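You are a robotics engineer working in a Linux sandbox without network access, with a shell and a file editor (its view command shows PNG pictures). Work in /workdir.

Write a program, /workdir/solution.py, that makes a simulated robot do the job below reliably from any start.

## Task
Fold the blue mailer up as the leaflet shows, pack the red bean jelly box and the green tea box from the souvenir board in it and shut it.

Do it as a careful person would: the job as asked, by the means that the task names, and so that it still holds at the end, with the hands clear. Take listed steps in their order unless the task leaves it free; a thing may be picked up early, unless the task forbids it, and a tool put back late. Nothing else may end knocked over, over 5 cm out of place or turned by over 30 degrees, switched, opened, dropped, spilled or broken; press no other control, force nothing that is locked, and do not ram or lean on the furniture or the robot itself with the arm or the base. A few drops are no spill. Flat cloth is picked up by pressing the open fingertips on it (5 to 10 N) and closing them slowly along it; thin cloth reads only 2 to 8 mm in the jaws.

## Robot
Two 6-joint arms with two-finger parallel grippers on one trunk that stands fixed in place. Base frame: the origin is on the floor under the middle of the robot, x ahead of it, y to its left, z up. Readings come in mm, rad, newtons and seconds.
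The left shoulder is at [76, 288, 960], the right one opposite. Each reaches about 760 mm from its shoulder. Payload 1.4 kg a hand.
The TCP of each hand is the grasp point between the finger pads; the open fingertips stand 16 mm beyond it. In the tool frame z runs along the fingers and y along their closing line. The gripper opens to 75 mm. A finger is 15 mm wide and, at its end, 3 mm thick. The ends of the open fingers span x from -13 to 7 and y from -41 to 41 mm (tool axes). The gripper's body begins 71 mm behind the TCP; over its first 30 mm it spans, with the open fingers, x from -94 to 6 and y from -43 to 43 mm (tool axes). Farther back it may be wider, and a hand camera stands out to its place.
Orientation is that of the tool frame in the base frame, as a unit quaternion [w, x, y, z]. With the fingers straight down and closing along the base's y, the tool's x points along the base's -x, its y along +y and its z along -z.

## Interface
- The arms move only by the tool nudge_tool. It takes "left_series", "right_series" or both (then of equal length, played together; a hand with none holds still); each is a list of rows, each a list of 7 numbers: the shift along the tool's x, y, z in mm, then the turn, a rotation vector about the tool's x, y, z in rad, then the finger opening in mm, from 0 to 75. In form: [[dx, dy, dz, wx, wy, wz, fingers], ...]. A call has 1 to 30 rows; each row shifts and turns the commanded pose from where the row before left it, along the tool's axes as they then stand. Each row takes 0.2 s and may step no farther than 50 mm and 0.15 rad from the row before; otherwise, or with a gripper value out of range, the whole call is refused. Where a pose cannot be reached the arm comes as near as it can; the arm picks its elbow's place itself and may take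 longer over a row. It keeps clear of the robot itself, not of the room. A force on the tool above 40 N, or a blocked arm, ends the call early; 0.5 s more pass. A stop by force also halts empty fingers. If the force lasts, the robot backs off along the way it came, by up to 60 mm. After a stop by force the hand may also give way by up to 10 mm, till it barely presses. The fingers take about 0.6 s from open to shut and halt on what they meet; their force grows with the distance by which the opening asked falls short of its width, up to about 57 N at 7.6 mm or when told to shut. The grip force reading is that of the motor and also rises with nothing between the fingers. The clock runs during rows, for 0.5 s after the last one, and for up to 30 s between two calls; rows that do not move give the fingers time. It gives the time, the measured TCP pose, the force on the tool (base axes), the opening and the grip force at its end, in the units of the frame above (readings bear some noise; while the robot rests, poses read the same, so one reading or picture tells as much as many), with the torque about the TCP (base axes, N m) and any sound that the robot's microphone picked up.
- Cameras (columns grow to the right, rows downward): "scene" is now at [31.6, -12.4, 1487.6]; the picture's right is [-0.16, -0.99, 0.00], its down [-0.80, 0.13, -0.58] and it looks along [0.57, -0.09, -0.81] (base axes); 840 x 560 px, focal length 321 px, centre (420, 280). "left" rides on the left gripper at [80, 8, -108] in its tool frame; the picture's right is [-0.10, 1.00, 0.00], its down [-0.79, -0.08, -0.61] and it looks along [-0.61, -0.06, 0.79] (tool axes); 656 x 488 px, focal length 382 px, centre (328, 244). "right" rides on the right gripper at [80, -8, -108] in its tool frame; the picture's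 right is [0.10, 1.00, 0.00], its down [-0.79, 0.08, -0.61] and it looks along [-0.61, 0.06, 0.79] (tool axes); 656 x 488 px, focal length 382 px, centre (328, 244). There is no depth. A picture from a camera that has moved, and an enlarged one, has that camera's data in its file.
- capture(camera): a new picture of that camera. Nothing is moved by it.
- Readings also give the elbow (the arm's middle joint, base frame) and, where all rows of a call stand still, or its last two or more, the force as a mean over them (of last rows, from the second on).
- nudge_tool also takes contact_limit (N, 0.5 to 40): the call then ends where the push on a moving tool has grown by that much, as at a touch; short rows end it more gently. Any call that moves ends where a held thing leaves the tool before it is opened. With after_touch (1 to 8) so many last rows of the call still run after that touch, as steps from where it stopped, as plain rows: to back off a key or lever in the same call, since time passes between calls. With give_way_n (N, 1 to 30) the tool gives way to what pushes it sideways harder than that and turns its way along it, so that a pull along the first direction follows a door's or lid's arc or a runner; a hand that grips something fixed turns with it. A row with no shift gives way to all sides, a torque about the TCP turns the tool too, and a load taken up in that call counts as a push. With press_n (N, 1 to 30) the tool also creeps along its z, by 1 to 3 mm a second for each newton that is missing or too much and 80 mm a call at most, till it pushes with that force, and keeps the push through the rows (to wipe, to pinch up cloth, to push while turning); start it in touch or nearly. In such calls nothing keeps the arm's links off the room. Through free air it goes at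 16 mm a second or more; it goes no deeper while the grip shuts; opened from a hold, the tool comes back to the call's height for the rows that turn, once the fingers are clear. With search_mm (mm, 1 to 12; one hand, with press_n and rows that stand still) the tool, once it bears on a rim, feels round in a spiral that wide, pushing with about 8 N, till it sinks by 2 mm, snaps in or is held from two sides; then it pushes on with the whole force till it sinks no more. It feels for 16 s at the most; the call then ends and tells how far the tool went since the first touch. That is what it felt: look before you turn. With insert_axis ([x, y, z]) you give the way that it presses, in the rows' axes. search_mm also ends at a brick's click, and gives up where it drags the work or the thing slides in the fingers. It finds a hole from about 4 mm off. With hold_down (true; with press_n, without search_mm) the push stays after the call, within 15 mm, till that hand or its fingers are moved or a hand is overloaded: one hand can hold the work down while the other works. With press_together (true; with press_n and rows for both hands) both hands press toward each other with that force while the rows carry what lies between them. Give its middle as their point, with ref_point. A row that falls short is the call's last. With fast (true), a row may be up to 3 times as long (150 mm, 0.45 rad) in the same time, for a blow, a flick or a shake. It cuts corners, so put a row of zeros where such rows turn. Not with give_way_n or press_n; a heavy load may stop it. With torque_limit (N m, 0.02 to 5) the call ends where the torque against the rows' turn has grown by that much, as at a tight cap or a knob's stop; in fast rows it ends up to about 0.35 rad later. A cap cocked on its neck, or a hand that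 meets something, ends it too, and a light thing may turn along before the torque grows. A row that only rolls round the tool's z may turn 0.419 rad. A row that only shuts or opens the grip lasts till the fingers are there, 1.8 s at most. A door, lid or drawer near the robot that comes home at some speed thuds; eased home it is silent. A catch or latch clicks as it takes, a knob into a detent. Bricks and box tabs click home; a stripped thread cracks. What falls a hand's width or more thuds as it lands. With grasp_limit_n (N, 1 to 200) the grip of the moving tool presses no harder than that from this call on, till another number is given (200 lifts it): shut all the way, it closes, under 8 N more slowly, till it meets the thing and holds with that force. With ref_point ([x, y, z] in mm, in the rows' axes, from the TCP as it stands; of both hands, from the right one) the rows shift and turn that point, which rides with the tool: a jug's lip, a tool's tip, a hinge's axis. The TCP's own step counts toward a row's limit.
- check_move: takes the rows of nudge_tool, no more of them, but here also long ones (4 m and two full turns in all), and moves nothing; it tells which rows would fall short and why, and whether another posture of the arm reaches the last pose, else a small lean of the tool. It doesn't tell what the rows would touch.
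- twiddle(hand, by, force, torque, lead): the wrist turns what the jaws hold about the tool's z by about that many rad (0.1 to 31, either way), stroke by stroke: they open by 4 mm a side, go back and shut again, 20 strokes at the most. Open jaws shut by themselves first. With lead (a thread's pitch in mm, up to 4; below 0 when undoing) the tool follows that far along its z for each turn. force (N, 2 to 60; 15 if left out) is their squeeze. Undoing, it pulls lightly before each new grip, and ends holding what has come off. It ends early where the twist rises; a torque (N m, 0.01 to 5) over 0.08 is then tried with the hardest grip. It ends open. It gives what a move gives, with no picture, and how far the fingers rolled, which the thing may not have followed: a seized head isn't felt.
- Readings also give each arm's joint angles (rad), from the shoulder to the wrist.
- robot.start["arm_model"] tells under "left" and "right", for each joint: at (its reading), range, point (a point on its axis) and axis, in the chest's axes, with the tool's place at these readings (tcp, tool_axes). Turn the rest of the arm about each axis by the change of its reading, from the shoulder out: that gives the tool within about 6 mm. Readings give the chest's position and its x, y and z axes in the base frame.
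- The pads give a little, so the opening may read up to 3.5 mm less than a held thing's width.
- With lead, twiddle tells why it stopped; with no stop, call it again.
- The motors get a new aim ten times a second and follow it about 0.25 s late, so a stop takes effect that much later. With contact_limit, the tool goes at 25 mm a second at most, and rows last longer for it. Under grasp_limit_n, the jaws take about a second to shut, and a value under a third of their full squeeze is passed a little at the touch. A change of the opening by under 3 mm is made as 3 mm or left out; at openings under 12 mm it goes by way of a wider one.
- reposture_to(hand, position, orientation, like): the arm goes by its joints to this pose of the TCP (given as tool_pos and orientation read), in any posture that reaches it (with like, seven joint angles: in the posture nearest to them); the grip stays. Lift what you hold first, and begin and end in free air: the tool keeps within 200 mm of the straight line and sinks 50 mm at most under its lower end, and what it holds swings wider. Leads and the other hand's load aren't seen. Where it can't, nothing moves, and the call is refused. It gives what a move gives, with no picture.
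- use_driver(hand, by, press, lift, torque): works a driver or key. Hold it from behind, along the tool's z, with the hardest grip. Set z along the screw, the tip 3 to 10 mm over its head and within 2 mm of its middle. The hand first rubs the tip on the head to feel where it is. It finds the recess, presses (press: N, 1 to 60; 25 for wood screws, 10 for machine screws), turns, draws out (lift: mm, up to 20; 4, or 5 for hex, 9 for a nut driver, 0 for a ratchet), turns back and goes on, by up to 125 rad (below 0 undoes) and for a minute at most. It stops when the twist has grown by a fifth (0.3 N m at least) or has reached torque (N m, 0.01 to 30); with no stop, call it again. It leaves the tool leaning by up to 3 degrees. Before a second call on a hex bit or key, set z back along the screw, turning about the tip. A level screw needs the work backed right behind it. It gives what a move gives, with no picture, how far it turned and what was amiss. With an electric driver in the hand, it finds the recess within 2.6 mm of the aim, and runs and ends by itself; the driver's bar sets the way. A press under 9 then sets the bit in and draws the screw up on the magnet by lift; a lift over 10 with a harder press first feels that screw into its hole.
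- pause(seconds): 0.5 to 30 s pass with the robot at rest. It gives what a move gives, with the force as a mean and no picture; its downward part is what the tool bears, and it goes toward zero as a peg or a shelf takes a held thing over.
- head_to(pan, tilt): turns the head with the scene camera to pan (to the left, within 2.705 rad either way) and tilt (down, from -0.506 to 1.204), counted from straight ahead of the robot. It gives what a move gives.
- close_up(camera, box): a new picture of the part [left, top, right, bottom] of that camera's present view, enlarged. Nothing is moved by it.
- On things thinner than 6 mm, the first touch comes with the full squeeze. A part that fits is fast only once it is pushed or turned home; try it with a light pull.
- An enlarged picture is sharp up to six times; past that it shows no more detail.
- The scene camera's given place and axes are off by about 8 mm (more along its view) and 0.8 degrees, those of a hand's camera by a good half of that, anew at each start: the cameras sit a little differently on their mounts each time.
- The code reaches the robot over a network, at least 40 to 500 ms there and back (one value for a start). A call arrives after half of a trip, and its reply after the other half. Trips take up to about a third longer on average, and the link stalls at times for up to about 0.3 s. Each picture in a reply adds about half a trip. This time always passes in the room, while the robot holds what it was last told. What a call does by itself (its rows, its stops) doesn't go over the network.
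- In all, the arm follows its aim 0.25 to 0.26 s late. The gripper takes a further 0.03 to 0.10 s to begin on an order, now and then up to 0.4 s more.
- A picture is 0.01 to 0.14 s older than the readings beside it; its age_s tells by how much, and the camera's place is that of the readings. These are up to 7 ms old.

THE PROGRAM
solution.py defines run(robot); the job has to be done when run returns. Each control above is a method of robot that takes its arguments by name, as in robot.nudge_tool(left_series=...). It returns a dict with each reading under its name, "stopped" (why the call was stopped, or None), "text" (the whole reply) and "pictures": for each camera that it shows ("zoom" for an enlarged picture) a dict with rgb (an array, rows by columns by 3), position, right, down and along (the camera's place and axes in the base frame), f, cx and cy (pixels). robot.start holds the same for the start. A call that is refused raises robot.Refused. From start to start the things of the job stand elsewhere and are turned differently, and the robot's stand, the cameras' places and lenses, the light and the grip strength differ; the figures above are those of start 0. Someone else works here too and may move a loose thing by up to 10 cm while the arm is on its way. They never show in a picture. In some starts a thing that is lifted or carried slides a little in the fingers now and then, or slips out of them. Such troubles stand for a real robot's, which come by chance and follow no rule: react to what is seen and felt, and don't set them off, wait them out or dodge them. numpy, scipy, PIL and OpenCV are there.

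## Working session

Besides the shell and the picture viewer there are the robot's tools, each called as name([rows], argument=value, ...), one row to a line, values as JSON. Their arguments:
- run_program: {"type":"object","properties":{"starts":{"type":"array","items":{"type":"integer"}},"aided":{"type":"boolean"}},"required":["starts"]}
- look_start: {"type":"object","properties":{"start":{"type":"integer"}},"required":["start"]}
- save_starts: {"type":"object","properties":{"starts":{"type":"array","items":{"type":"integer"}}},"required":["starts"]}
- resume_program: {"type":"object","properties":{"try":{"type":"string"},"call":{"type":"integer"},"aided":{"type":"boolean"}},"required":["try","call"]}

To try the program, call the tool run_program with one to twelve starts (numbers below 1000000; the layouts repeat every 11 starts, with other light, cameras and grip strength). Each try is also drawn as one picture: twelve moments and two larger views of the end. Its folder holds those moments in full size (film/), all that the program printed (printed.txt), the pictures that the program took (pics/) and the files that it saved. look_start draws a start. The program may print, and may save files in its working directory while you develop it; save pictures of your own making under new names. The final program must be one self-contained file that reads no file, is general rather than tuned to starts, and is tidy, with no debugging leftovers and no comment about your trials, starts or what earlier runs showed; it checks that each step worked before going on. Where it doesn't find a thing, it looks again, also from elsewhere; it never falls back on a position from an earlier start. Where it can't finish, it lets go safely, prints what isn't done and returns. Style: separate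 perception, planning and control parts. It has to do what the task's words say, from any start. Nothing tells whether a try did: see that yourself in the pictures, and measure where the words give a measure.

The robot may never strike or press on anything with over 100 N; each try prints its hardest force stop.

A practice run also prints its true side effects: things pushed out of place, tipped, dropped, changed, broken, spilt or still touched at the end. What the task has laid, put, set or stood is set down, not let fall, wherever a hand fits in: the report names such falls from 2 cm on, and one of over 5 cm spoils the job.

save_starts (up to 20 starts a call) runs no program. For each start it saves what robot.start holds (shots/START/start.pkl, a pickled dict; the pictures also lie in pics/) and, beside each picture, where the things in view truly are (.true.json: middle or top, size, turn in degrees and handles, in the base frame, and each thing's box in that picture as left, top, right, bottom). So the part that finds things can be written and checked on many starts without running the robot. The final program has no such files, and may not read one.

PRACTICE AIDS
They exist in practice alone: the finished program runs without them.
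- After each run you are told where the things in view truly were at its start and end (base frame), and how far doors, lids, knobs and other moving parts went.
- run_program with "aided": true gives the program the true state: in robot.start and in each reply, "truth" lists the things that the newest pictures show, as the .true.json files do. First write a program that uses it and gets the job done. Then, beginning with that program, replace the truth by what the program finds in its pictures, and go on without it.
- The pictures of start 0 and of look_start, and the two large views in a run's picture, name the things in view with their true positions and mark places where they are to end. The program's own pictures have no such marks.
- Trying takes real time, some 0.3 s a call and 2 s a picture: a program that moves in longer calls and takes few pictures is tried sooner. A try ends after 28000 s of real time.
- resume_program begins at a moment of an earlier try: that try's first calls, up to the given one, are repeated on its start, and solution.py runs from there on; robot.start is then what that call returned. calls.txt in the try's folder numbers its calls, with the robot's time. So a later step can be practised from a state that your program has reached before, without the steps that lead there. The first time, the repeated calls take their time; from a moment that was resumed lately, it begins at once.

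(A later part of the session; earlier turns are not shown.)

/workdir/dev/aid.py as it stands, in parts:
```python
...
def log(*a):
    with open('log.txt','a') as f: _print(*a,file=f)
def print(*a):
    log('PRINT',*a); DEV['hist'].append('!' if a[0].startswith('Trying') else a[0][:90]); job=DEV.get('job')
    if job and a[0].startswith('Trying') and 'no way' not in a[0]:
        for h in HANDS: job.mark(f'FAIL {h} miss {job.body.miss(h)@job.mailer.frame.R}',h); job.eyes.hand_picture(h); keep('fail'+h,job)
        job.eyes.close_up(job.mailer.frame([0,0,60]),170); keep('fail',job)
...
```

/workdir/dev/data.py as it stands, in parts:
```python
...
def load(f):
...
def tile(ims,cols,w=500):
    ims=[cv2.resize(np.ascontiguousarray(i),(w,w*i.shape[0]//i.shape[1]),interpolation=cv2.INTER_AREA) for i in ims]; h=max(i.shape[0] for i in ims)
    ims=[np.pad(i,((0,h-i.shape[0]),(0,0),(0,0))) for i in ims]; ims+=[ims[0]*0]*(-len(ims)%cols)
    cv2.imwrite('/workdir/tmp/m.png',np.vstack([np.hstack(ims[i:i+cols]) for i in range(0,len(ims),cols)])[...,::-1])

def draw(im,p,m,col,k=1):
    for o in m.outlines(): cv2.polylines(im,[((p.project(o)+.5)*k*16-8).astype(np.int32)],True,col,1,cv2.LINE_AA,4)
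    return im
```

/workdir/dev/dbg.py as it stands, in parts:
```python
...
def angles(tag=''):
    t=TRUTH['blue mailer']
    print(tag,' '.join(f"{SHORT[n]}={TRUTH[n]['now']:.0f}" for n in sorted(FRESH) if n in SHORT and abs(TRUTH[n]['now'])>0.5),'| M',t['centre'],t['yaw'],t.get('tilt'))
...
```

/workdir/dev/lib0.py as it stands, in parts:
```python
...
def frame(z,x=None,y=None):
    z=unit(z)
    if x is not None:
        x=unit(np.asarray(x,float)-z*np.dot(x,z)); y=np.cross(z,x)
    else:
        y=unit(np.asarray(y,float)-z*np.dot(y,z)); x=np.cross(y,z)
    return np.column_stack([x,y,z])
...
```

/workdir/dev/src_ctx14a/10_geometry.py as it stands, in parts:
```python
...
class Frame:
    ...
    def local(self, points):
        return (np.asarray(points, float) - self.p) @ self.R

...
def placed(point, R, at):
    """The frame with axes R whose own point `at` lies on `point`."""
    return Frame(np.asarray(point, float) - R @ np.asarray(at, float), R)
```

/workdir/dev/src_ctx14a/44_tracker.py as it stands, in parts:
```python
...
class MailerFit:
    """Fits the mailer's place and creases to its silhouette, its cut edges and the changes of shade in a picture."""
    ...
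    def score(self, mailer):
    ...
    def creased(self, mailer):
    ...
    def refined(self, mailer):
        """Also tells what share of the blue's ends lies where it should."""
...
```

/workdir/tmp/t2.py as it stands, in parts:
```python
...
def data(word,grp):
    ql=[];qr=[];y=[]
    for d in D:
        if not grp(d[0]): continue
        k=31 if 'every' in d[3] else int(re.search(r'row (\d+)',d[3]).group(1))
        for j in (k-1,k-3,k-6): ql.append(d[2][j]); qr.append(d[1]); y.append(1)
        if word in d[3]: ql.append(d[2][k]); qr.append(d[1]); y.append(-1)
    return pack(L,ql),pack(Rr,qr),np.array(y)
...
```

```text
truly, parts that move: blue mailer front wall turns from 90 (shut) to 0 (open) degrees: 0 at the start, -1 to 141.1 on the way, 89.4 at the end; blue mailer right front ear turns from 90 (shut) to 0 (open) degrees: -0 at the start, -9.8 to 149.5 on the way, 89.5 at the end; blue mailer right outer wall turns from 90 (shut) to 0 (open) degrees: -0 at the start, -0 to 90.4 on the way, 89.6 at the end; blue mailer left front ear turns from 90 (shut) to 0 (open) degrees: -0 at the start, -11.8 to 152.3 on the way, 89.5 at the end; blue mailer right wall top turns from 90 (shut) to 0 (open) degrees: 0 at the start, -0.3 to 98.2 on the way, 84.2 at the end; blue mailer right inner wall turns from 90 (shut) to 0 (open) degrees: 0 at the start, 0 to 98.9 on the way, 95.1 at the end; blue mailer left outer wall turns from 90 (shut) to 0 (open) degrees: -0 at the start, -4.2 to 90.4 on the way, 89.6 at the end; blue mailer back wall turns from 90 (shut) to 0 (open) degrees: -0 at the start, -0 to 151.2 on the way, 91 at the end
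DONE rais-fearL ~ rais-front rais-tuck lift-lid ~ fold-the ~ fold-the ~ fold-bearL ~ fold-bearR fold-fearL fold-fearR rais-L set-back ~ roll-L rais-R roll-R pack-red ~ pack-green fold-wingL fold-wingR bend-tuck tuck-lid tuck-lid shut-lid The mailer is folded up, packed and shut. cpu 125 wall 2537

start 64: the program ran to its end; ended at 1580 s after 855 calls; force stops 0; side effects: none; picture: runs/087_start64/film.png
truly, at the start (base frame, mm): blue mailer middle [380.0, 290.0, 748.0], turned -90.0 degrees; red bean jelly box middle [583.0, -46.0, 763.0], turned 47.0 degrees; blue mailer inside top [384.0, 290.0, 749.0], turned -90.0 degrees; green tea box middle [511.0, 20.0, 763.0], turned 47.0 degrees; blue mailer left outer wall middle [380.0, 416.0, 748.0], turned to -0.0 degrees (shut 90.0, open 0.0); blue mailer left front ear middle [293.0, 405.0, 748.0], turned to -0.0 degrees (shut 90.0, open 0.0); blue mailer left wall top middle [381.0, 452.0, 748.0], turned to 0.0 degrees (shut 90.0, open 0.0); blue mailer front wall middle [291.0, 290.0, 748.0], turned to 0.0 degrees (shut 90.0, open 0.0); blue mailer left inner wall middle [381.0, 487.0, 748.0], turned to 0.0 degrees (shut 90.0, open 0.0); blue mailer left back ear middle [468.0, 404.0, 748.0], turned to 0.0 degrees (shut 90.0, open 0.0); blue mailer back wall middle [469.0, 289.0, 748.0], turned to -0.0 degrees (shut 90.0, open 0.0); blue mailer right front ear middle [292.0, 175.0, 748.0], turned to -0.0 degrees (shut 90.0, open 0.0); blue mailer left lid wing middle [557.0, 395.0, 748.0], turned to 0.0 degrees (shut 90.0, open 0.0); blue mailer right outer wall middle [379.0, 164.0, 748.0], turned to -0.0 degrees (shut 90.0, open 0.0); blue mailer lid middle [556.0, 289.0, 748.0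], turned to -0.0 degrees (shut 90.0, open 0.0); blue mailer right back ear middle [467.0, 174.0, 748.0], turned to 0.0 degrees (shut 90.0, open 0.0)
truly, at the end (base frame, mm): blue mailer middle [397.0, 198.0, 748.0], turned -63.0 degrees; green tea box middle [392.0, 226.0, 759.0], turned 25.0 degrees; blue mailer left wall top middle [356.0, 278.0, 814.0], turned to 82.0 degrees (shut 90.0, open 0.0); blue mailer left outer wall middle [355.0, 281.0, 781.0], turned to 89.6 degrees (shut 90.0, open 0.0); blue mailer left inner wall middle [358.0, 275.0, 782.0], turned to 97.3 degrees (shut 90.0, open 0.0); blue mailer left lid wing middle [363.0, 269.0, 787.0], turned to 97.8 degrees (shut 90.0, open 0.0); blue mailer left front ear middle [328.0, 264.0, 779.0], turned to 89.5 degrees (shut 90.0, open 0.0); blue mailer lid middle [397.0, 198.0, 811.0], turned to 91.4 degrees (shut 90.0, open 0.0); blue mailer back wall middle [447.0, 223.0, 781.0], turned to 91.1 degrees (shut 90.0, open 0.0); blue mailer tuck flap middle [349.0, 174.0, 779.0], turned to 88.2 degrees (shut 90.0, open 0.0); blue mailer front wall middle [346.0, 172.0, 780.0], turned to 89.3 degrees (shut 90.0, open 0.0); blue mailer right wall top middle [437.0, 117.0, 813.0], turned to 87.2 degrees (shut 90.0, open 0.0); blue mailer right lid wing middle [433.0, 128.0, 787.0], turned to 97.0 degrees (shut 90.0, open 0.0); blue mailer right inner wall middle [435.0, 121.0, 781.0], turned to 92.2 degrees (shut 90.0, open 0.0); blue mailer right outer wall middle [439.0, 114.0, 781.0], turned to 89.6 degrees (shut 90.0, open 0.0); blue mailer right front ear middle [409.0, 103.0, 779.0], turned to 89.5 degrees (shut 90.0, open 0.0)
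truly, parts that move: blue mailer left outer wall turns from 90 (shut) to 0 (open) degrees: -0 at the start, -0.1 to 90.4 on the way, 89.6 at the end; blue mailer left front ear turns from 90 (shut) to 0 (open) degrees: -0 at the start, -6.5 to 153.1 on the way, 89.5 at the end; blue mailer left wall top turns from 90 (shut) to 0 (open) degrees: 0 at the start, -0.1 to 93.4 on the way, 82 at the end; blue mailer front wall turns from 90 (shut) to 0 (open) degrees: 0 at the start, 0 to 139.3 on the way, 89.3 at the end; blue mailer left inner wall turns from 90 (shut) to 0 (open) degrees: 0 at the start, 0 to 99.5 on the way, 97.3 at the end; blue mailer left back ear turns from 90 (shut) to 0 (open) degrees: 0 at the start, -7.6 to 143 on the way, 89.5 at the end; blue mailer back wall turns from 90 (shut) to 0 (open) degrees: -0 at the start, -0.5 to 145.4 on the way, 91.1 at the end; blue mailer right front ear turns from 90 (shut) to 0 (open) degrees: -0 at the start, -6.5 to 148.1 on the way, 89.5 at the end
DONE rais-front ~ ! ~ ! rais-front ~ rais-tuck ~ lift-lid ~ fold-the ~ fold-the ~ fold-bearL fold-bearR ~ fold-fearL fold-fearR rais-L set-back set-back set-back roll-L rais-R roll-R ~ pack-red pack-green fold-wingL fold-wingR bend-tuck tuck-lid shut-lid The mailer is folded up, packed and shut. cpu 161 wall 2553

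start 65: the program ran to its end; ended at 1388 s after 749 calls; force stops 0; side effects: none; picture: runs/087_start65/film.png
truly, at the start (base frame, mm): blue mailer middle [426.0, 267.0, 747.0], turned -61.0 degrees; red bean jelly box middle [577.0, -98.0, 762.0], turned 8.0 degrees; blue mailer inside top [430.0, 269.0, 748.0], turned -61.0 degrees; green tea box middle [564.0, -5.0, 761.0], turned 8.0 degrees; blue mailer left inner wall middle [330.0, 439.0, 747.0], turned to 0.0 degrees (shut 90.0, open 0.0); blue mailer left wall top middle [347.0, 409.0, 747.0], turned to 0.0 degrees (shut 90.0, open 0.0); blue mailer left outer wall middle [365.0, 377.0, 747.0], turned to -0.0 degrees (shut 90.0, open 0.0); blue mailer left back ear middle [447.0, 411.0, 747.0], turned to 0.0 degrees (shut 90.0, open 0.0); blue mailer left front ear middle [294.0, 325.0, 747.0], turned to -0.0 degrees (shut 90.0, open 0.0); blue mailer left lid wing middle [529.0, 446.0, 747.0], turned to 0.0 degrees (shut 90.0, open 0.0); blue mailer back wall middle [504.0, 311.0, 747.0], turned to -0.0 degrees (shut 90.0, open 0.0); blue mailer front wall middle [349.0, 224.0, 747.0], turned to 0.0 degrees (shut 90.0, open 0.0)
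truly, at the end (base frame, mm): blue mailer middle [395.0, 151.0, 747.0], turned -90.0 degrees; green tea box middle [401.0, 181.0, 758.0], turned -1.0 degrees; blue mailer left wall top middle [395.0, 242.0, 812.0], turned to 84.9 degrees (shut 90.0, open 0.0); blue mailer left front ear middle [363.0, 242.0, 778.0], turned to 89.5 degrees (shut 90.0, open 0.0); blue mailer left outer wall middle [395.0, 245.0, 780.0], turned to 89.6 degrees (shut 90.0, open 0.0); blue mailer left inner wall middle [395.0, 238.0, 781.0], turned to 94.5 degrees (shut 90.0, open 0.0); blue mailer left lid wing middle [396.0, 230.0, 786.0], turned to 98.1 degrees (shut 90.0, open 0.0); blue mailer lid middle [395.0, 151.0, 810.0], turned to 91.4 degrees (shut 90.0, open 0.0); blue mailer front wall middle [338.0, 152.0, 779.0], turned to 89.3 degrees (shut 90.0, open 0.0); blue mailer tuck flap middle [341.0, 152.0, 778.0], turned to 88.2 degrees (shut 90.0, open 0.0); blue mailer back wall middle [450.0, 151.0, 780.0], turned to 91.0 degrees (shut 90.0, open 0.0)
truly, parts that move: blue mailer left inner wall turns from 90 (shut) to 0 (open) degrees: 0 at the start, -0.2 to 99.4 on the way, 94.5 at the end; blue mailer left wall top turns from 90 (shut) to 0 (open) degrees: 0 at the start, -0.1 to 98.3 on the way, 84.9 at the end; blue mailer left outer wall turns from 90 (shut) to 0 (open) degrees: -0 at the start, -0 to 90.4 on the way, 89.6 at the end; blue mailer left back ear turns from 90 (shut) to 0 (open) degrees: 0 at the start, -32.2 to 144.1 on the way, 89.5 at the end; blue mailer left front ear turns from 90 (shut) to 0 (open) degrees: -0 at the start, -7.6 to 154.3 on the way, 89.5 at the end; blue mailer left lid wing turns from 90 (shut) to 0 (open) degrees: 0 at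 the start, 0 to 165.3 on the way, 98.1 at the end; blue mailer back wall turns from 90 (shut) to 0 (open) degrees: -0 at the start, -0 to 149.2 on the way, 91 at the end; blue mailer front wall turns from 90 (shut) to 0 (open) degrees: 0 at the start, 0 to 140.1 on the way, 89.3 at the end
DONE rais-front rais-front ~ rais-tuck lift-lid fold-the ! ~ fold-the fold-the ~ ~ fold-bearL fold-bearR fold-fearL fold-fearR rais-L ~ set-back roll-L rais-R roll-R pack-red pack-green fold-wingL fold-wingR bend-tuck tuck-lid shut-lid The mailer is folded up, packed and shut. cpu 114 wall 2334

start 67: the program ran to its end; ended at 1461 s after 782 calls; force stops 1, the hardest at 40 N; side effects: none; picture: runs/087_start67/film.png
truly, at the start (base frame, mm): blue mailer middle [415.0, 178.0, 748.0], turned -67.0 degrees; red bean jelly box middle [588.0, -74.0, 762.0], turned -170.0 degrees; blue mailer inside top [418.0, 179.0, 749.0], turned -67.0 degrees; green tea box middle [604.0, -161.0, 762.0], turned -170.0 degrees; blue mailer left front ear middle [289.0, 249.0, 748.0], turned to -0.0 degrees (shut 90.0, open 0.0); blue mailer front wall middle [333.0, 143.0, 748.0], turned to 0.0 degrees (shut 90.0, open 0.0); blue mailer left outer wall middle [365.0, 293.0, 748.0], turned to -0.0 degrees (shut 90.0, open 0.0); blue mailer left wall top middle [351.0, 326.0, 748.0], turned to 0.0 degrees (shut 90.0, open 0.0); blue mailer left inner wall middle [337.0, 359.0, 748.0], turned to 0.0 degrees (shut 90.0, open 0.0); blue mailer right front ear middle [380.0, 37.0, 748.0], turned to -0.0 degrees (shut 90.0, open 0.0); blue mailer left back ear middle [450.0, 318.0, 748.0], turned to 0.0 degrees (shut 90.0, open 0.0); blue mailer back wall middle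 [497.0, 213.0, 748.0], turned to -0.0 degrees (shut 90.0, open 0.0); blue mailer right outer wall middle [465.0, 62.0, 748.0], turned to -0.0 degrees (shut 90.0, open 0.0); blue mailer right wall top middle [479.0, 29.0, 748.0], turned to 0.0 degrees (shut 90.0, open 0.0); blue mailer right back ear middle [541.0, 107.0, 748.0], turned to 0.0 degrees (shut 90.0, open 0.0); blue mailer right inner wall middle [493.0, -3.0, 748.0], turned to 0.0 degrees (shut 90.0, open 0.0)
truly, at the end (base frame, mm): blue mailer middle [424.0, 94.0, 748.0], turned -94.0 degrees; blue mailer inside top [428.0, 94.0, 749.0], turned -94.0 degrees; blue mailer left wall top middle [429.0, 184.0, 813.0], turned to 91.5 degrees (shut 90.0, open 0.0); blue mailer left front ear middle [398.0, 186.0, 779.0], turned to 89.5 degrees (shut 90.0, open 0.0); blue mailer left outer wall middle [430.0, 187.0, 781.0], turned to 89.6 degrees (shut 90.0, open 0.0); blue mailer left inner wall middle [429.0, 180.0, 781.0], turned to 87.8 degrees (shut 90.0, open 0.0); blue mailer left lid wing middle [430.0, 171.0, 787.0], turned to 99.9 degrees (shut 90.0, open 0.0); blue mailer left back ear middle [460.0, 182.0, 779.0], turned to 89.5 degrees (shut 90.0, open 0.0); blue mailer front wall middle [367.0, 97.0, 780.0], turned to 89.4 degrees (shut 90.0, open 0.0); blue mailer tuck flap middle [370.0, 97.0, 779.0], turned to 88.2 degrees (shut 90.0, open 0.0); blue mailer lid middle [424.0, 94.0, 811.0], turned to 91.4 degrees (shut 90.0, open 0.0)
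truly, parts that move: blue mailer left front ear turns from 90 (shut) to 0 (open) degrees: -0 at the start, -2.5 to 147.8 on the way, 89.5 at the end; blue mailer front wall turns from 90 (shut) to 0 (open) degrees: 0 at the start, 0 to 136.5 on the way, 89.4 at the end; blue mailer left outer wall turns from 90 (shut) to 0 (open) degrees: -0 at the start, -0 to 90.4 on the way, 89.6 at the end; blue mailer left wall top turns from 90 (shut) to 0 (open) degrees: 0 at the start, 0 to 98 on the way, 91.5 at the end; blue mailer left inner wall turns from 90 (shut) to 0 (open) degrees: 0 at the start, 0 to 108.3 on the way, 87.8 at the end; blue mailer right front ear turns from 90 (shut) to 0 (open) degrees: -0 at the start, -2.5 to 149 on the way, 89.5 at the end; blue mailer left back ear turns from 90 (shut) to 0 (open) degrees: 0 at the start, -29.4 to 145.6 on the way, 89.5 at the end; blue mailer back wall turns from 90 (shut) to 0 (open) degrees: -0 at the start, -0 to 148.6 on the way, 91 at the end
DONE rais-front rais-front ~ rais-tuck lift-lid fold-the fold-the ~ ~ fold-the ~ fold-bearL fold-bearR fold-fearL fold-fearR rais-L set-back roll-L rais-R roll-R ! roll-R pack-red pack-green fold-wingL fold-wingR bend-tuck tuck-lid shut-lid The mailer is folded up, packed and shut. cpu 120 wall 2486
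```

```bash
cd /workdir && sed -n 4,60p runs/087_start73/log.txt | cut -c1-170
```

```text
GOOD gre (array([ 490.1, -110.3]), 68, array([75.3, 40.5, 20.7])) err [ 1.   0.1 -1. ]
SAW #63 0.81 fearR=3 x=485 y=368 yaw=-76 
STEP raise the flap fearL: left 0.0 0.0 #63 t=96
  grip #74 [-116  -88   -2] g56/12 F23,2
  roll #75 [-105  -88   18] g49/0 F18,3
SAW #80 0.82 fearL=20 y=363 
STEP raise the flap front: left inf inf #80 t=129
  SLIDE [435. 180.] -28 via [461. 271.] -52
  taken #88 [-113  -78   26] g2/60 F7,3
  there #91 [ 159 -209   37] g2/60 F11,3
SAW #97 0.84 fearL=36 fearR=-3 front=3 x=449 y=182 yaw=-26 
STEP raise the flap front: left 0.0 0.0 #97 t=159
  grip #110 [ 25 -87  -4] g67/14 F23,3
  roll #111 [ 28 -77  19] g62/3 F21,2
SAW #116 0.86 front=20 
STEP raise the flap tuck: left 1.3 1.3 #116 t=194
  grip #125 [-41 256  -4] g66/14 F25,2
  roll #126 [-42 244  18] g61/0 F26,2
SAW #131 0.88 tuck=20 
STEP lift the lid: left 6.8 6.8 #131 t=221
  drift [448.5 182.7 746. ]
  taken #139 [-34 249  45] g2/60 F12,15
  half #140 [-35 166 203] g2/60 F6,16
  up #141 [-34 -88 170] g2/60 F7,13
  held #143 [-35 -88 168] g2/60 F6,13
SAW #150 0.93 back=72 tuck=4 y=186 
STEP fold up the front wall: left inf inf #150 t=281
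  SLIDE [420. 230.] -28 via [436. 208.] -27
  taken #159 [ 60 -84  35] g3/60 F2,4
  there #162 [ 10 -62  34] g3/60 F2,4
SAW #168 0.94 back=66 bearL=3 wingL=3 x=426 y=240 
STEP fold up the front wall: left 4.7 4.7 #168 t=314
  pinch #173 [ 57 -91  30] g3/60 F5,4
  turned #174 [ 48 -28  49] g3/60 F11,3
  8 N 122 #176 [ 49 -26  45] g4/9 F13,2
  10 N 123 #177 [ 49 -26  44] g4/7 F12,3
  13 N 154 #178 [ 44 -20  17] g3/5 F6,2
  9 N 153 #179 [ 45 -20  18] g3/5 F9,2
  5 N 152 #180 [ 44 -21  18] g3/5 F2,3
  1 N 150 #181 [ 47 -19  21] g3/6 F2,3
  -2 N 142 #182 [ 51 -17  29] g3/6 F9,2
  press #182 [ 51 -17  29] g3/6 F9,2
SAW #187 0.00 back=111 bearR=16 fearL=-20 front=129 innerL=102 outerL=70 topL=102 tuck=-10 wingL=13 wingR=107 x=462 y=280 yaw=-39 ERR x-6 y+79 front+66 back+46 tuck-14 fe
SAW #191 0.00 bearR=-1 fearL=-7 fearR=3 front=56 outerL=65 tuck=-13 wingL=19 wingR=75 y=284 ERR x-9 y+82 yaw-1 front-7 back+45 tuck-17 fearL-37 outerL+67 topL+101 innerL+
SAW #195 0.00 bearL=-29 fearL=1 fearR=0 innerL=11 topL=12 tuck=-9 wingL=42 wingR=47 x=448 y=291 ERR x-23 y+79 back+48 tuck-12 fearL-29 bearL-29 outerL+69 wingL+42
SAW #199 0.00 back=106 bearL=3 bearR=-4 fearL=42 front=61 innerL=100 outerL=73 topL=100 tuck=-0 wingL=22 wingR=108 x=459 y=278 ERR x-7 y+76 back+41 fearL+12 outerL+75 top
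SAW #203 0.00 back=115 bearL=-13 bearR=16 fearL=-1 fearR=-5 front=122 innerL=108 innerR=44 outerL=44 topL=108 topR=44 tuck=-7 wingL=14 wingR=105 x=472 y=270 ERR x+8 y+77 
PRINT Gave up (the mailer was lost from sight): the mailer is not folded up, the red bean jelly box is not packed, the green tea box is not packed, the lid is not shut.
```

```bash
cd /workdir && sed -n 22,100p runs/087_start61/log.txt | grep -v "^  s #" | cut -c1-150; for s in 64 65 67; do echo == $s; grep -B5 -A4 PRINT runs/087_start$s/log.txt | cut -c1-130 | head -24; done
```

```text
  half #132 [  4 181 179] g2/50 F5,15
  up #133 [  4 -46 186] g2/50 F9,14
  held #135 [  4 -45 180] g2/50 F6,13
SAW #142 0.86 back=65 fearR=-3 innerL=7 topL=6 tuck=11 wingL=1 x=408 y=179 
STEP fold up the front wall: left 5.4 5.4 #142 t=276
  SHORT 146 left hand out of reach, approached as far as the arm can row 3 (row 3: the arm would meet the robot's body; short by 7.0 mm and 0.0 rad)
  SHORT 147 left hand out of reach, approached as far as the arm can row 1 (row 1: the arm would meet the robot's body; short by 8.0 mm and 0.017 rad)
  UNSETTLED left [ 0 11  8] [ 0 11  8] [-4 10  9] [-5  9 10] [-5  9  9] trim [-1.1  2.3 -2.3  2.3 -1.  -1.1] lag [-1.2  6.6 -7.7  4.1 -1.6 -1.7] q [-6
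PRINT Trying to fold up the front wall: the left hand is held up
  FAIL left miss [-7.1  7.9  9.4] #150 [ -66 -117   44] g23/0 F3,2 back=64 front=19 gw=-144 gx=496 gy=-149 gz=764 rw=-144 rx=443 ry=-77 rz=765 x=401 y
  FAIL right miss [ 0.6 -0.2 -0.6] #152 [  41 -681  223] g0/35 F2,3 
SAW #167 0.85 outerL=0 
STEP fold up the front wall: left 5.4 5.4 #167 t=315
  SHORT 170 left hand out of reach, approached as far as the arm can row 3 (row 3: the arm would meet the robot's body; short by 6.0 mm and 0.0 rad)
  SHORT 171 left hand out of reach, approached as far as the arm can row 1 (row 1: the arm would meet the robot's body; short by 7.0 mm and 0.017 rad)
  SHORT 172 left hand out of reach, approached as far as the arm can row 1 (row 1: the arm would meet the robot's body; short by 4.0 mm and 0.0 rad)
  SHORT 173 left hand out of reach, approached as far as the arm can row 1 (row 1: the arm would meet the robot's body; short by 3.0 mm and 0.0 rad)
  SHORT 174 left hand out of reach, approached as far as the arm can row 1 (row 1: the arm would meet the robot's body; short by 3.0 mm and 0.0 rad)
  UNSETTLED left [-1 11  8] [-1 11  8] [-1 11  8] [-1 11  8] [-1 11  8] trim [-2.1  2.3 -2.3  2.3 -0.2 -2.3] lag [-3.   6.8 -7.9  4.9 -0.7 -3.6] q [-6
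PRINT Trying to fold up the front wall: the flap is not between the fingers
  FAIL left miss [-3.4 11.4 -0.5] #177 [-57 -84  34] g0/37 F5,2 front=15 y=178
  FAIL right miss [-0.   1.7 -2.5] #179 [  41 -679  221] g0/35 F2,5 
SAW #194 0.85 front=18 
STEP fold up the front wall: left 5.5 5.5 #194 t=355
  SHORT 196 left hand out of reach, approached as far as the arm can row 3 (row 3: the arm would meet the robot's body; short by 7.0 mm and 0.0 rad)
  SHORT 197 left hand out of reach, approached as far as the arm can row 1 (row 1: the arm would meet the robot's body; short by 7.0 mm and 0.017 rad)
  SHORT 198 left hand out of reach, approached as far as the arm can row 1 (row 1: the arm would meet the robot's body; short by 5.0 mm and 0.017 rad)
  SHORT 199 left hand out of reach, approached as far as the arm can row 1 (row 1: the arm would meet the robot's body; short by 5.0 mm and 0.0 rad)
  SHORT 200 left hand out of reach, approached as far as the arm can row 1 (row 1: the arm would meet the robot's body; short by 4.0 mm and 0.0 rad)
  UNSETTLED left [-1 12 12] [-1 12 12] [-1 12 12] [-1 12 12] [-1 12 12] trim [-2.3  2.3 -2.3  2.3 -0.7 -2.1] lag [-3.3  7.4 -8.3  4.8 -1.4 -3.3] q [-6
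PRINT Trying to fold up the front wall: the left hand is held up
  FAIL left miss [-3.9 11.5 11.6] #200 [ -63 -115   43] g23/0 F5,3 
  FAIL right miss [-0.1 -0.1 -1.7] #202 [  46 -682  222] g0/34 F3,5 
SAW #217 0.87 innerL=3 topL=3 
STEP fold up the front wall: left 5.6 5.6 #217 t=389
  SHORT 219 left hand out of reach, approached as far as the arm can row 4 (row 4: the arm would meet the robot's body; short by 7.0 mm and 0.0 rad)
  SHORT 220 left hand out of reach, approached as far as the arm can row 1 (row 1: the arm would meet the robot's body; short by 6.0 mm and 0.0 rad)
  SHORT 221 left hand out of reach, approached as far as the arm can row 1 (row 1: the arm would meet the robot's body; short by 6.0 mm and 0.0 rad)
  SHORT 222 left hand out of reach, approached as far as the arm can row 1 (row 1: the arm would meet the robot's body; short by 6.0 mm and 0.0 rad)
  UNSETTLED left [6 3 6] [6 3 6] [6 3 6] [6 3 6] [6 3 6] trim [-2.3  2.3 -0.8  0.3 -1.1 -2. ] lag [-3.4  4.  -1.7  0.8 -1.9 -3.1] q [-60.  60.  73.  7
  pinch #226 [-48 -86  37] g2/50 F6,2
  turned #227 [-45 -25  53] g2/50 F6,2
  8 N 134 #229 [-44 -14  43] g3/10 F6,2
  10 N 134 #230 [-44 -14  42] g3/9 F8,2
  13 N 135 #231 [-45 -14  42] g3/10 F10,2
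  16 N 136 #232 [-45 -12  41] g3/10 F10,2
  18 N 139 #233 [-44 -10  39] g4/11 F12,2
  19 N 140 #234 [-45 -10  38] g4/12 F11,2
  19 N 140 #235 [-45 -10  38] g4/11 F13,2
  19 N 140 #236 [-46 -10  38] g4/12 F13,2
  19 N 140 #237 [-46 -11  38] g4/12 F12,3
  19 N 140 #238 [-45 -11  38] g4/11 F12,2
  press #238 [-45 -11  38] g4/11 F12,2
SAW #244 0.92 back=61 bearL=3 fearR=2 front=73 x=426 y=215 yaw=-12 
STEP fold up the back wall: left 7.8 7.8 #244 t=445
  drift [428.8 218.2 748. ]
  8 N 141 #254 [58  7 42] g0/39 F9,13
  10 N 143 #255 [57  7 39] g0/39 F11,14
  13 N 145 #256 [57  6 37] g0/38 F12,14
  15 N 147 #257 [57  6 35] g0/38 F13,14
  15 N 147 #258 [57  6 35] g0/38 F13,14
  15 N 147 #259 [57  6 35] g0/38 F11,15
  15 N 148 #260 [57  6 34] g0/39 F12,13
  14 N 148 #261 [56  5 34] g0/39 F12,14
SAW #269 0.86 back=86 bearL=-6 bearR=-9 innerL=0 topL=0 
STEP fold in the ear bearL: left inf inf #269 t=507
  SLIDE [380. 250.] -89 via [391. 241.] -31
  taken #278 [ 28 -68  39] g2/50 F5,5
  there #280 [-114  -18   42] g2/49 F4,4
SAW #286 0.66 back=83 bearR=3 fearR=-2 front=66 tuck=5 x=385 y=249 yaw=-89 ERR y+8 front-6
STEP fold in the ear bearL: left 1.1 1.1 #286 t=545
  drift [385.3 249.1 748. ]
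== 64
  grip #72 [ 62 -88  -1] g70/11 F24,4
  roll #73 [ 60 -75  22] g64/0 F15,4
SAW #78 0.89 front=17 
STEP raise the flap tuck: left inf inf #78 t=121
  SLIDE [405. 280.] -28 via [392. 358.] -59
PRINT Trying to raise the flap tuck: the flap is not between the fingers
  FAIL left miss [ 0.3 -3.4 -2.2] #87 [ 60 -67  42] g0/43 F4,5 front=13 gw=47 gx=511 gy=20 gz=763 rw=47 rx=583 ry=-46 rz=763 x=398
  FAIL right miss [ 1.6 -3.6 -0.6] #89 [787 -99 225] g75/0 F5,4 
SAW #102 0.90 x=396 
STEP raise the flap tuck: left inf inf #102 t=152
  SLIDE [405. 280.] -28 via [349. 341.] -43
PRINT Trying to raise the flap tuck: the flap is not between the fingers
  FAIL left miss [ 2.  -2.7 -1.1] #109 [ 62 -67  43] g0/40 F5,2 x=411
  FAIL right miss [-1.1 -1.1 -1.9] #111 [ 782 -118  224] g75/0 F2,5 
SAW #124 0.85 front=13 x=410 
STEP raise the flap front: left 0.2 0.2 #124 t=180
--
  in #836 [ 26 -31  79] g45/2 F8,15
SAW #844 0.68 lid=71 tuck=101 
STEP shut the lid: left 0.0 0.0 #844 t=1554
  home #849 [ -3 -31  63] g0/42 F11,5
SAW #855 0.72 lid=88 tuck=90 
PRINT The mailer is folded up, packed and shut.
== 65
  half #143 [  9 161 210] g2/56 F8,16
  up #144 [  9 -96 173] g2/56 F8,13
  held #146 [  9 -94 170] g2/56 F9,14
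SAW #153 0.96 back=73 fearR=-3 tuck=4 x=428 
STEP fold up the front wall: left inf inf #153 t=271
PRINT Trying to fold up the front wall: no way was found to fold up the front wall
SAW #163 0.95  
STEP fold up the front wall: left 30.8 30.8 #163 t=288
  SLIDE [405. 230.] -21 via [417. 233.] -25
  taken #169 [ 62 -86  33] g2/56 F1,1
--
  in #729 [ 27 -30  82] g45/3 F8,13
SAW #738 0.80 lid=70 tuck=102 
STEP shut the lid: left 0.0 0.0 #738 t=1360
  home #743 [ -2 -32  62] g0/41 F10,5
SAW #749 0.73 lid=88 tuck=90 
PRINT The mailer is folded up, packed and shut.
== 67
  r #517 [71  6 47] g69/0 F2,16
  r #520 [68  5 35] g61/1 F2,15
  r #522 [79  3 22] g50/1 F5,14
  r #524 [82  4 16] g35/1 F2,14
  STOP 525 stopped in row 2 (left hand): the force on the tool passed its limit at 40 N (the readings
PRINT Trying to roll the side wall R: a move ended early: stopped in row 2 (left hand): the force on the tool passed its limit at 
  FAIL left miss [0. 0. 0.] #525 [-89 -19  70] g0/0 F2,3 bearL=90 bearR=90 fearL=90 fearR=90 front=88 gw=-170 gx=604 gy=-161 gz=76
  FAIL right miss [0. 0. 0.] #527 [86  5 15] g9/14 F3,2 
  SOUND 531 click, click
SAW #542 0.82 bearR=90 innerR=96 outerR=90 topR=83 wingR=0 x=415 y=99 
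--
  in #762 [ 27 -27  87] g44/3 F6,12
SAW #770 0.81 lid=67 tuck=102 wingL=98 x=428 yaw=-93 
STEP shut the lid: left 0.0 0.0 #770 t=1433
  home #776 [ -3 -31  63] g0/39 F10,4
SAW #782 0.83 lid=89 tuck=90 
PRINT The mailer is folded up, packed and shut.
```

```bash
cd /workdir && grep UNSETTLED runs/087_start61/log.txt | head -1 | cut -c130-; sed -n 100,140p runs/087_start61/log.txt | grep -v "^  s #\| N 1" | cut -c1-150; python - <<'E'
import glob,re
for f in sorted(glob.glob('/workdir/runs/08[3-7]*/log.txt')):
    st={}; L=open(f).read().split('\n')
    for i,l in enumerate(L):
        if l.startswith('SAW'): st.update({k:int(v) for k,v in re.findall(r'(\w+)=(-?\d+)',l)})
        if l.startswith('  pinch') and max(st.get('fearL',0),st.get('fearR',0))>12:
            j=i
            while not L[j].startswith('SAW'): j+=1
            print(f[14:25],{k:st.get(k,0) for k in('fearL','fearR','front','back')},[x.split()[2] for x in L[i:j] if ' N ' in x],L[j][:80])
E
```

```text
 4.1 -1.6 -1.7] q [-60.  60.  72.  78.  42. -53.]
SAW #319 0.66 back=77 bearL=89 fearR=1 x=388 y=255 ERR y+9 front-7
STEP fold in the ear bearR: right 0.8 0.8 #319 t=614
  drift [388.6 258.2 748. ]
SAW #351 0.65 back=64 bearL=93 bearR=90 fearR=-2 wingL=-5 x=379 ERR front-6
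STEP set the back wall upright: right 20.4 20.4 #351 t=679
  SLIDE [380. 225.] -96 via [379. 240.] -92
PRINT Trying to set the back wall upright: the flap is not between the fingers
  FAIL left miss [-1.2 -3.9 -4. ] #357 [ 29 -78  37] g0/39 F2,3 back=68 bearL=92 bearR=90 front=59 x=410 y=257 yaw=-88
  FAIL right miss [0.8 0.4 3.4] #359 [ 747 -102  227] g0/35 F3,2 
SAW #372 0.90 back=68 fearR=1 front=61 tuck=8 x=416 y=260 
STEP fold up the front wall: left inf inf #372 t=712
  SLIDE [435. 155.] -28 via [421. 234.] -43
  taken #381 [ 30 -79  38] g2/50 F4,3
  there #383 [189  -3  39] g2/50 F11,3
SAW #389 0.93 wingL=2 x=433 y=153 yaw=-28 
STEP fold up the front wall: left 3.0 3.0 #389 t=747
  pinch #394 [ 28 -78  44] g2/50 F10,2
  turned #395 [ 27 -33  44] g2/50 F11,3
  press #406 [ 28 -15  27] g8/12 F15,3
SAW #412 0.93 back=75 front=79 x=444 y=177 yaw=-25 
STEP fold in the ear fearL: left 3.6 3.6 #412 t=799
083_start30 {'fearL': 26, 'fearR': -2, 'front': 21, 'back': 67} ['130', '135', '142', '144', '147', '148', '149', '149', '148'] SAW #226 0.97 fearL=1 front=78 x=480 y=238 yaw=-17 
085_start41 {'fearL': 24, 'fearR': -3, 'front': 21, 'back': 65} ['132', '137', '140', '144', '147', '148', '148', '148', '148'] SAW #195 0.96 back=63 bearL=3 fearL=1 fearR=-0 front=79 wingL=3 x=493 y=138 yaw=
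086_start51 {'fearL': 35, 'fearR': -3, 'front': 25, 'back': 65} ['132', '134', '136', '140', '143', '146', '146', '146', '146', '146'] SAW #240 0.90 back=61 fearL=12 front=79 x=447 y=183 yaw=-11 
086_start52 {'fearL': 25, 'fearR': -3, 'front': 22, 'back': 68} ['132', '134', '143', '145', '147', '147', '147', '148', '148'] SAW #192 0.94 back=65 fearL=2 fearR=1 front=79 x=493 y=186 yaw=-16 
086_start62 {'fearL': 36, 'fearR': 0, 'front': 25, 'back': 65} ['130', '138', '142', '144', '146', '149', '149', '149', '148'] SAW #198 0.95 back=61 fearL=2 front=81 wingL=4 x=457 y=203 yaw=-23 
087_start63 {'fearL': 25, 'fearR': 0, 'front': 20, 'back': 66} ['133', '134', '141', '143', '145', '147', '148', '148', '148', '148'] SAW #195 0.97 fearL=-1 front=79 wingL=3 x=493 y=187 yaw=-16 
087_start73 {'fearL': 36, 'fearR': -3, 'front': 20, 'back': 66} ['122', '123', '154', '153', '152', '150', '142'] SAW #187 0.00 back=111 bearR=16 fearL=-20 front=129 innerL=102 outerL=70 topL=10
```

```bash
cd /workdir && cat dev/show.py dev/data.py dev/trk.py; ls runs/087_start61/*.pkl | tr '\n' ' ' | sed 's|runs/087_start61/||g' | cut -c1-1500
```

```text
exec(open('/workdir/dev/data.py').read())
R=pickle.load(open('/workdir/tmp/trk.pkl','rb')); ims=[]
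for i in map(int,sys.argv[1:]):
    r=R[i]; d=load(r['f']); m=Mailer(Frame(*r['m'][:2]),r['m'][2]); T=d['true']; T=T.moved(Frame([*T.frame.p[:2],m.frame.p[2]],T.frame.R)); fit=MailerFit(d['p'],[T])
    im=cv2.resize((255*(d['raw']/255)**.7).astype(np.uint8),None,fx=2,fy=2,interpolation=cv2.INTER_CUBIC)
    for mm,cols in ((m,((255,0,0),(255,0,255))),(T,((0,255,0),(255,255,255)))):
        b=fit.borders(mm,EDGES)
        for uv,e in zip(b.uv,b.ends): cv2.circle(im,tuple(((uv+.5)*32-8).astype(int).tolist()),20,cols[0 if e else 1],-1,cv2.LINE_AA,4)
    lo=np.maximum(b.uv.min(0)*2-20,0).astype(int); hi=(b.uv.max(0)*2+20).astype(int); ims.append(im[lo[1]:hi[1],lo[0]:hi[0]])
tile(ims,min(2,len(ims)),750)
exec(open('/workdir/dev/off.py').read())
import json,os,sys
def load(f):
    d=pickle.load(open(f,'rb')); c=d['pic']; D=os.path.dirname(f); kind='scene' if 'wide_' in f else d.get('cam','zoom')
    if 'png' in c: d['raw']=cv2.imdecode(c['png'],1)
    else:
        if kind=='zoom':
            k=sum(1 for l in open(D+'/calls.txt') if 'close_up' in l and int(l.split()[0])<=d['n'])
            j=sorted(glob.glob(f'{D}/pics/*_zoom.json'),key=lambda j:int(os.path.basename(j).split('_')[0]))[k-1]
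            assert abs(json.load(open(j))['f']-c['f'])<.01
        else:
            k=sum(1 for l in open(D+'/calls.txt') if 'close_up' in l and int(l.split()[0])<=d['n'])
            z=sorted(int(os.path.basename(j).split('_')[0]) for j in glob.glob(f'{D}/pics/*_zoom.json'))[k-1]; j=f'{D}/pics/{z+1:03d}_scene.json'
        d['raw']=cv2.imread(j[:-4]+'png')[...,::-1].copy()
    p=Picture(dict(rgb=d['raw'],right=c['R'][:,0],down=c['R'][:,1],along=c['R'][:,2],position=c['p'],f=c['f'],cx=c['centre'][0]+.5,cy=c['centre'][1]+.5)); p.hidden=cv2.imdecode(c['hidden'],0)
    d['p']=p; d['file']=f
    for k in('true','guess','seen'):
        if d.get(k): d[k]=Mailer(Frame(d[k][0],d[k][1]),d[k][2])
    return d
def files(run='081',kind='look'): return sorted(glob.glob(f'/workdir/runs/{run}*/{kind}_*.pkl'))
def tile(ims,cols,w=500):
    ims=[cv2.resize(np.ascontiguousarray(i),(w,w*i.shape[0]//i.shape[1]),interpolation=cv2.INTER_AREA) for i in ims]; h=max(i.shape[0] for i in ims)
    ims=[np.pad(i,((0,h-i.shape[0]),(0,0),(0,0))) for i in ims]; ims+=[ims[0]*0]*(-len(ims)%cols)
    cv2.imwrite('/workdir/tmp/m.png',np.vstack([np.hstack(ims[i:i+cols]) for i in range(0,len(ims),cols)])[...,::-1])

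def draw(im,p,m,col,k=1):
    for o in m.outlines(): cv2.polylines(im,[((p.project(o)+.5)*k*16-8).astype(np.int32)],True,col,1,cv2.LINE_AA,4)
    return im
exec(open('/workdir/dev/data.py').read())
from multiprocessing import Pool
def one(a):
    f,prev=a; d=load(f); t=time.process_time(); T=d['true']
    likely=[d['guess']]
    if prev: e=pickle.load(open(prev,'rb')); e=e.get('seen') or e['true']; likely.append(Mailer(Frame([*e[0][:2],d['guess'].frame.p[2]],e[1]),e[2]))
    fit=MailerFit(d['p'],likely); m,share=fit.best(); T=T.moved(Frame([*T.frame.p[:2],m.frame.p[2]],T.frame.R))
    e=np.r_[T.frame.local(m.frame.p)[:2],np.degrees(to_rotvec(m.frame.R@T.frame.R.T)[2]),[m.angles[n]-T.angles[n] for n in NAMES[1:]]]
    return dict(f=f,e=e,share=share,t=time.process_time()-t,last=d['last'],m=(m.frame.p,m.frame.R,m.angles),true=T.angles,gain=fit.score(m)-fit.score(fit.refined(T)[0]),fresh=d['fresh'])
if __name__=='__main__':
    F=files(sys.argv[1]); A=[(f,p if os.path.dirname(p)==os.path.dirname(f) else None) for f,p in zip(F,['']+F)][::int(sys.argv[2]) if len(sys.argv)>2 else 1]
    with Pool(2) as P: R=P.map(one,A,1)
    pickle.dump(R,open('/workdir/tmp/trk.pkl','wb')); N=['x','y','yaw']+NAMES[1:]; E=np.array([r['e'] for r in R])
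    print(len(R),'t',np.mean([r['t'] for r in R]),'share',np.percentile([r['share'] for r in R],[0,5,50])*100)
    print(' '.join(f'{n}:{np.median(e):.1f}/{np.percentile(abs(e),90):.1f}' for n,e in zip(N,E.T)))
    lim=np.array([2.5,2.5,1]+[15 if n[:3] in('top','inn') else 6 for n in N[3:]]); k=0
    for i,r in enumerate(R):
        if (abs(r['e'])>lim).any():
            k+=1
            if k<=30: print(i,r['f'].split('runs/')[1][:-4].replace('start','').replace('look_',''),*r['last'],f"sh{r['share']:.2f} g{r['gain']:.0f}",' '.join(f"{n}{'' if n in r['fresh'] or n in N[:3] else '?'}={r['true'].get(n,0):.0f}{e:+.0f}" for n,e,l in zip(N,r['e'],lim) if abs(e)>l))
    print('bad',k)
ck_100.pkl ck_117.pkl ck_142.pkl ck_167.pkl ck_194.pkl ck_217.pkl ck_244.pkl ck_269.pkl ck_286.pkl ck_319.pkl ck_351.pkl ck_372.pkl ck_389.pkl ck_412.pkl ck_452.pkl ck_464.pkl ck_492.pkl ck_523.pkl ck_545.pkl ck_568.pkl ck_593.pkl ck_61.pkl ck_629.pkl ck_661.pkl ck_709.pkl ck_744.pkl ck_766.pkl ck_789.pkl ck_80.pkl ck_832.pkl ck_867.pkl ck_898.pkl ck_932.pkl ck_945.pkl fail_0155.pkl fail_0182.pkl fail_0205.pkl fail_0362.pkl failleft_0152.pkl failleft_0179.pkl failleft_0202.pkl failleft_0359.pkl failright_0154.pkl failright_0181.pkl failright_0204.pkl failright_0361.pkl goods_0056.pkl goods_0059.pkl goods_0705.pkl goods_0709.pkl goods_0740.pkl goods_0744.pkl goods_0766.pkl goods_0789.pkl look_0061.pkl look_0080.pkl look_0100.pkl look_0117.pkl look_0142.pkl look_0167.pkl look_0194.pkl look_0217.pkl look_0244.pkl look_0269.pkl look_0286.pkl look_0319.pkl look_0351.pkl look_0372.pkl look_0389.pkl look_0412.pkl look_0452.pkl look_0464.pkl look_0492.pkl look_0523.pkl look_0545.pkl look_0568.pkl look_0593.pkl look_0629.pkl look_0661.pkl look_0701.pkl look_0737.pkl look_0762.pkl look_0786.pkl look_0832.pkl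 look_0867.pkl look_0898.pkl look_0932.pkl look_0945.pkl under_0716.pkl under_0769.pkl 
```

```bash
cd /workdir && cat > dev/lk.py <<'E'
# python dev/lk.py RUN_startN n n ... : seen (red) and true (green) outlines
exec(open('/workdir/dev/data.py').read())
ims=[]
for n in sys.argv[2:]:
    d=load(glob.glob(f'/workdir/runs/{sys.argv[1]}/[lf]*_{int(n):04d}.pkl')[0]); im=cv2.resize((255*(d['raw']/255)**.7).astype(np.uint8),None,fx=2,fy=2,interpolation=cv2.INTER_CUBIC)
    draw(im,d['p'],d['seen'],(255,0,0),2)
    if d.get('true'): draw(im,d['p'],d['true'],(0,255,0),2); print(n,d['true'].frame.p,d['seen'].frame.p)
    ims.append(im)
tile(ims,min(2,len(ims)),750)
E
python dev/lk.py 087_start61 286 351
```

```text
286 [376.6 248.5 748. ] [385.  248.9 748. ]
351 [379.6 254.2 748. ] [378.8 254.7 748. ]
```

View /workdir/tmp/m.png

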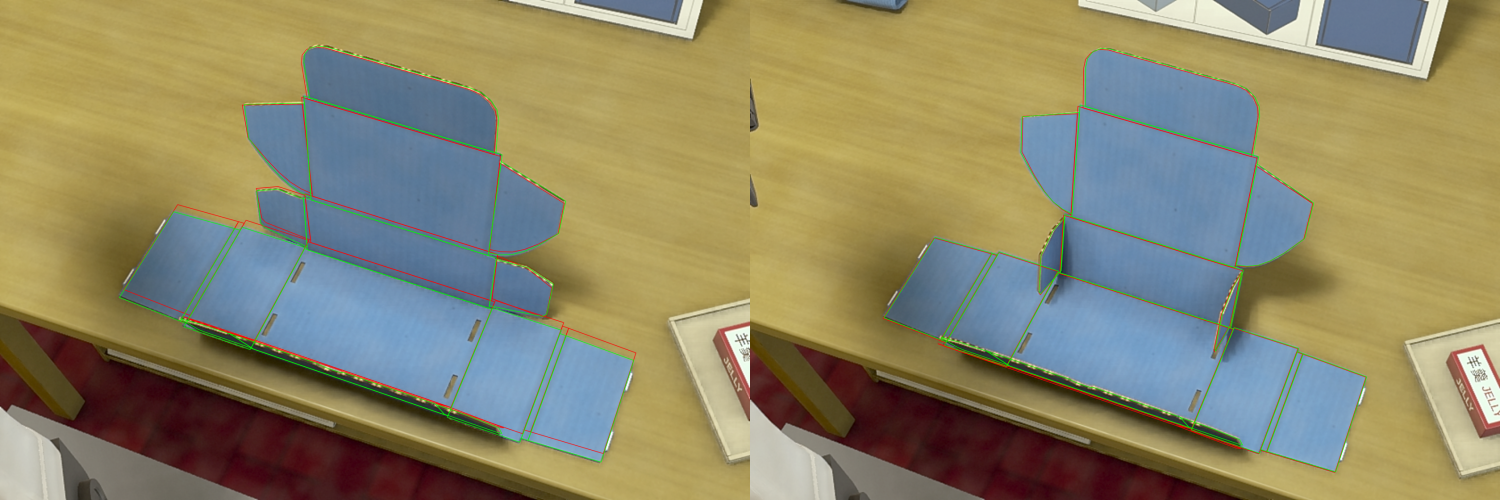

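```bash
cd /workdir && export OMP_NUM_THREADS=1 && time python dev/trk.py 087 2>&1 | cut -c1-200; cat > /tmp/t.py <<'E'
exec(open('/workdir/dev/data.py').read())
d=load('/workdir/runs/087_start61/look_0286.pkl'); T=d['true']; g=d['guess']; fit=MailerFit(d['p'],[g])
def s(t,m): print(t,T.frame.local(m.frame.p)[:2].round(1),{k:round(m.angles[k]) for k in('front','back','lid','fearL','fearR')},round(fit.score(m)))
s('T',T); s('g',g); m=g
for k in range(3):
    m=fit.placed(m); s('placed',m); m=fit.creased(m); s('creased',m); m,sh=fit.refined(m); s('ref %.2f'%sh,m)
E
python /tmp/t.py
```

```text
336 t 2.8892704262083346 share [42.5 63.  83. ]
x:-0.3/1.3 y:0.1/0.9 yaw:0.0/0.4 front:0.2/2.2 back:-0.1/1.9 lid:0.7/2.6 tuck:-1.0/2.9 fearR:0.5/2.2 bearR:0.0/1.1 outerR:0.0/0.5 topR:0.1/2.0 innerR:-0.2/2.2 wingR:-0.1/2.4 fearL:0.3/1.2 bearL:0.5/2.
24 087_55/0721 tuck-lid sh0.67 g155 lid=71+16 tuck=102-11
66 087_57/0381 rais-L sh0.84 g76 wingL=0-7
77 087_57/0738 tuck-lid sh0.76 g186 lid=66+21 tuck=104-13
108 087_59/0065 sh0.83 g82 fearR?=-0+6
118 087_59/0281 fold-bearR sh0.89 g-120 wingL=1-7
119 087_59/0316 fold-fearL sh0.91 g390 wingL=1-7
120 087_59/0344 fold-fearR sh0.89 g157 wingL=1-6
121 087_59/0368 rais-L sh0.91 g365 wingL=1-7
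122 087_59/0382 ~ sh0.89 g307 wingL=1-6
154 087_60/0470 roll-L sh0.69 g660 wingL=0-8
155 087_60/0498 roll-L sh0.72 g191 wingL=0-6
176 087_61/0286 ~ sh0.66 g-1572 y=0+8 front=72-6 bearR?=-8+11
177 087_61/0319 fold-bearL sh0.66 g-1594 y=0+9 front=72-7 bearR?=-8+13
178 087_61/0351 fold-bearR sh0.65 g-716 front=72-6
229 087_63/0820 tuck-lid sh0.60 g-112 tuck=69+8
230 087_63/0850 tuck-lid sh0.71 g-185 lid=67-29 tuck=103-38
307 087_67/0302 fold-bearL sh0.78 g420 wingL=0-7
310 087_67/0385 fold-fearR sh0.78 g307 wingL=0-6
331 087_73/0187 fold-the sh0.47 g46092 x=0-6 y=0+79 front=63+66 back=65+46 tuck=3-14 bearR?=-0+17 wingR?=0+107 fearL=30-50 outerL=-1+71 topL=1+101 innerL=1+101 wingL=0+12
332 087_73/0191 fold-the sh0.51 g44641 x=0-7 y=0+78 front=63+71 back=65+46 tuck=3-18 bearR?=-0+16 wingR?=0+82 fearL=30-59 outerL=-1+71 topL=1+102 innerL=1+102 wingL=0+13
333 087_73/0195 fold-the sh0.59 g57422 x=0-16 y=0+79 back=65+49 tuck=3-24 wingR?=0+49 fearL=30-32 bearL=0-10 outerL=-1+71 topL=1+100 innerL=1+99 wingL=0+13
334 087_73/0199 fold-the sh0.43 g45614 x=0-6 y=0+76 back=65+41 wingR?=0+108 fearL=30-32 outerL=-1+75 topL=1+104 innerL=1+104 wingL=0+24
335 087_73/0203 fold-the sh0.47 g72675 x=0-20 y=0+78 front=63+11 back=65+46 wingR?=0+49 fearL=30-31 bearL=0+63 outerL=-1+74 topL=1+99 innerL=1+98 wingL=0+55
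bad 23
T [0. 0.] {'front': 72, 'back': 79, 'lid': 0, 'fearL': 0, 'fearR': 0} 79846
g [-1.5  3.4] {'front': 73, 'back': 86, 'lid': 1, 'fearL': 0, 'fearR': 2} 69753
placed [0.6 9.4] {'front': 73, 'back': 86, 'lid': 1, 'fearL': 0, 'fearR': 2} 72930
creased [0.6 9.4] {'front': 64, 'back': 83, 'lid': -1, 'fearL': 0, 'fearR': 2} 77812
ref 0.66 [-0.2  8.5] {'front': 66, 'back': 83, 'lid': -1, 'fearL': 0, 'fearR': -2} 78433
placed [-0.2  8.5] {'front': 66, 'back': 83, 'lid': -1, 'fearL': 0, 'fearR': -2} 78433
creased [-0.2  8.5] {'front': 66, 'back': 83, 'lid': -1, 'fearL': 0, 'fearR': 1} 78467
ref 0.66 [-0.3  8.4] {'front': 66, 'back': 83, 'lid': -1, 'fearL': 0, 'fearR': -2} 78607
placed [-0.3  8.4] {'front': 66, 'back': 83, 'lid': -1, 'fearL': 0, 'fearR': -2} 78607
creased [-0.3  8.4] {'front': 66, 'back': 83, 'lid': -1, 'fearL': 0, 'fearR': 1} 78639
ref 0.67 [-0.3  8.4] {'front': 66, 'back': 83, 'lid': -1, 'fearL': 0, 'fearR': -2} 78622
real	8m20.773s
user	16m20.609s
sys	0m10.227s
```

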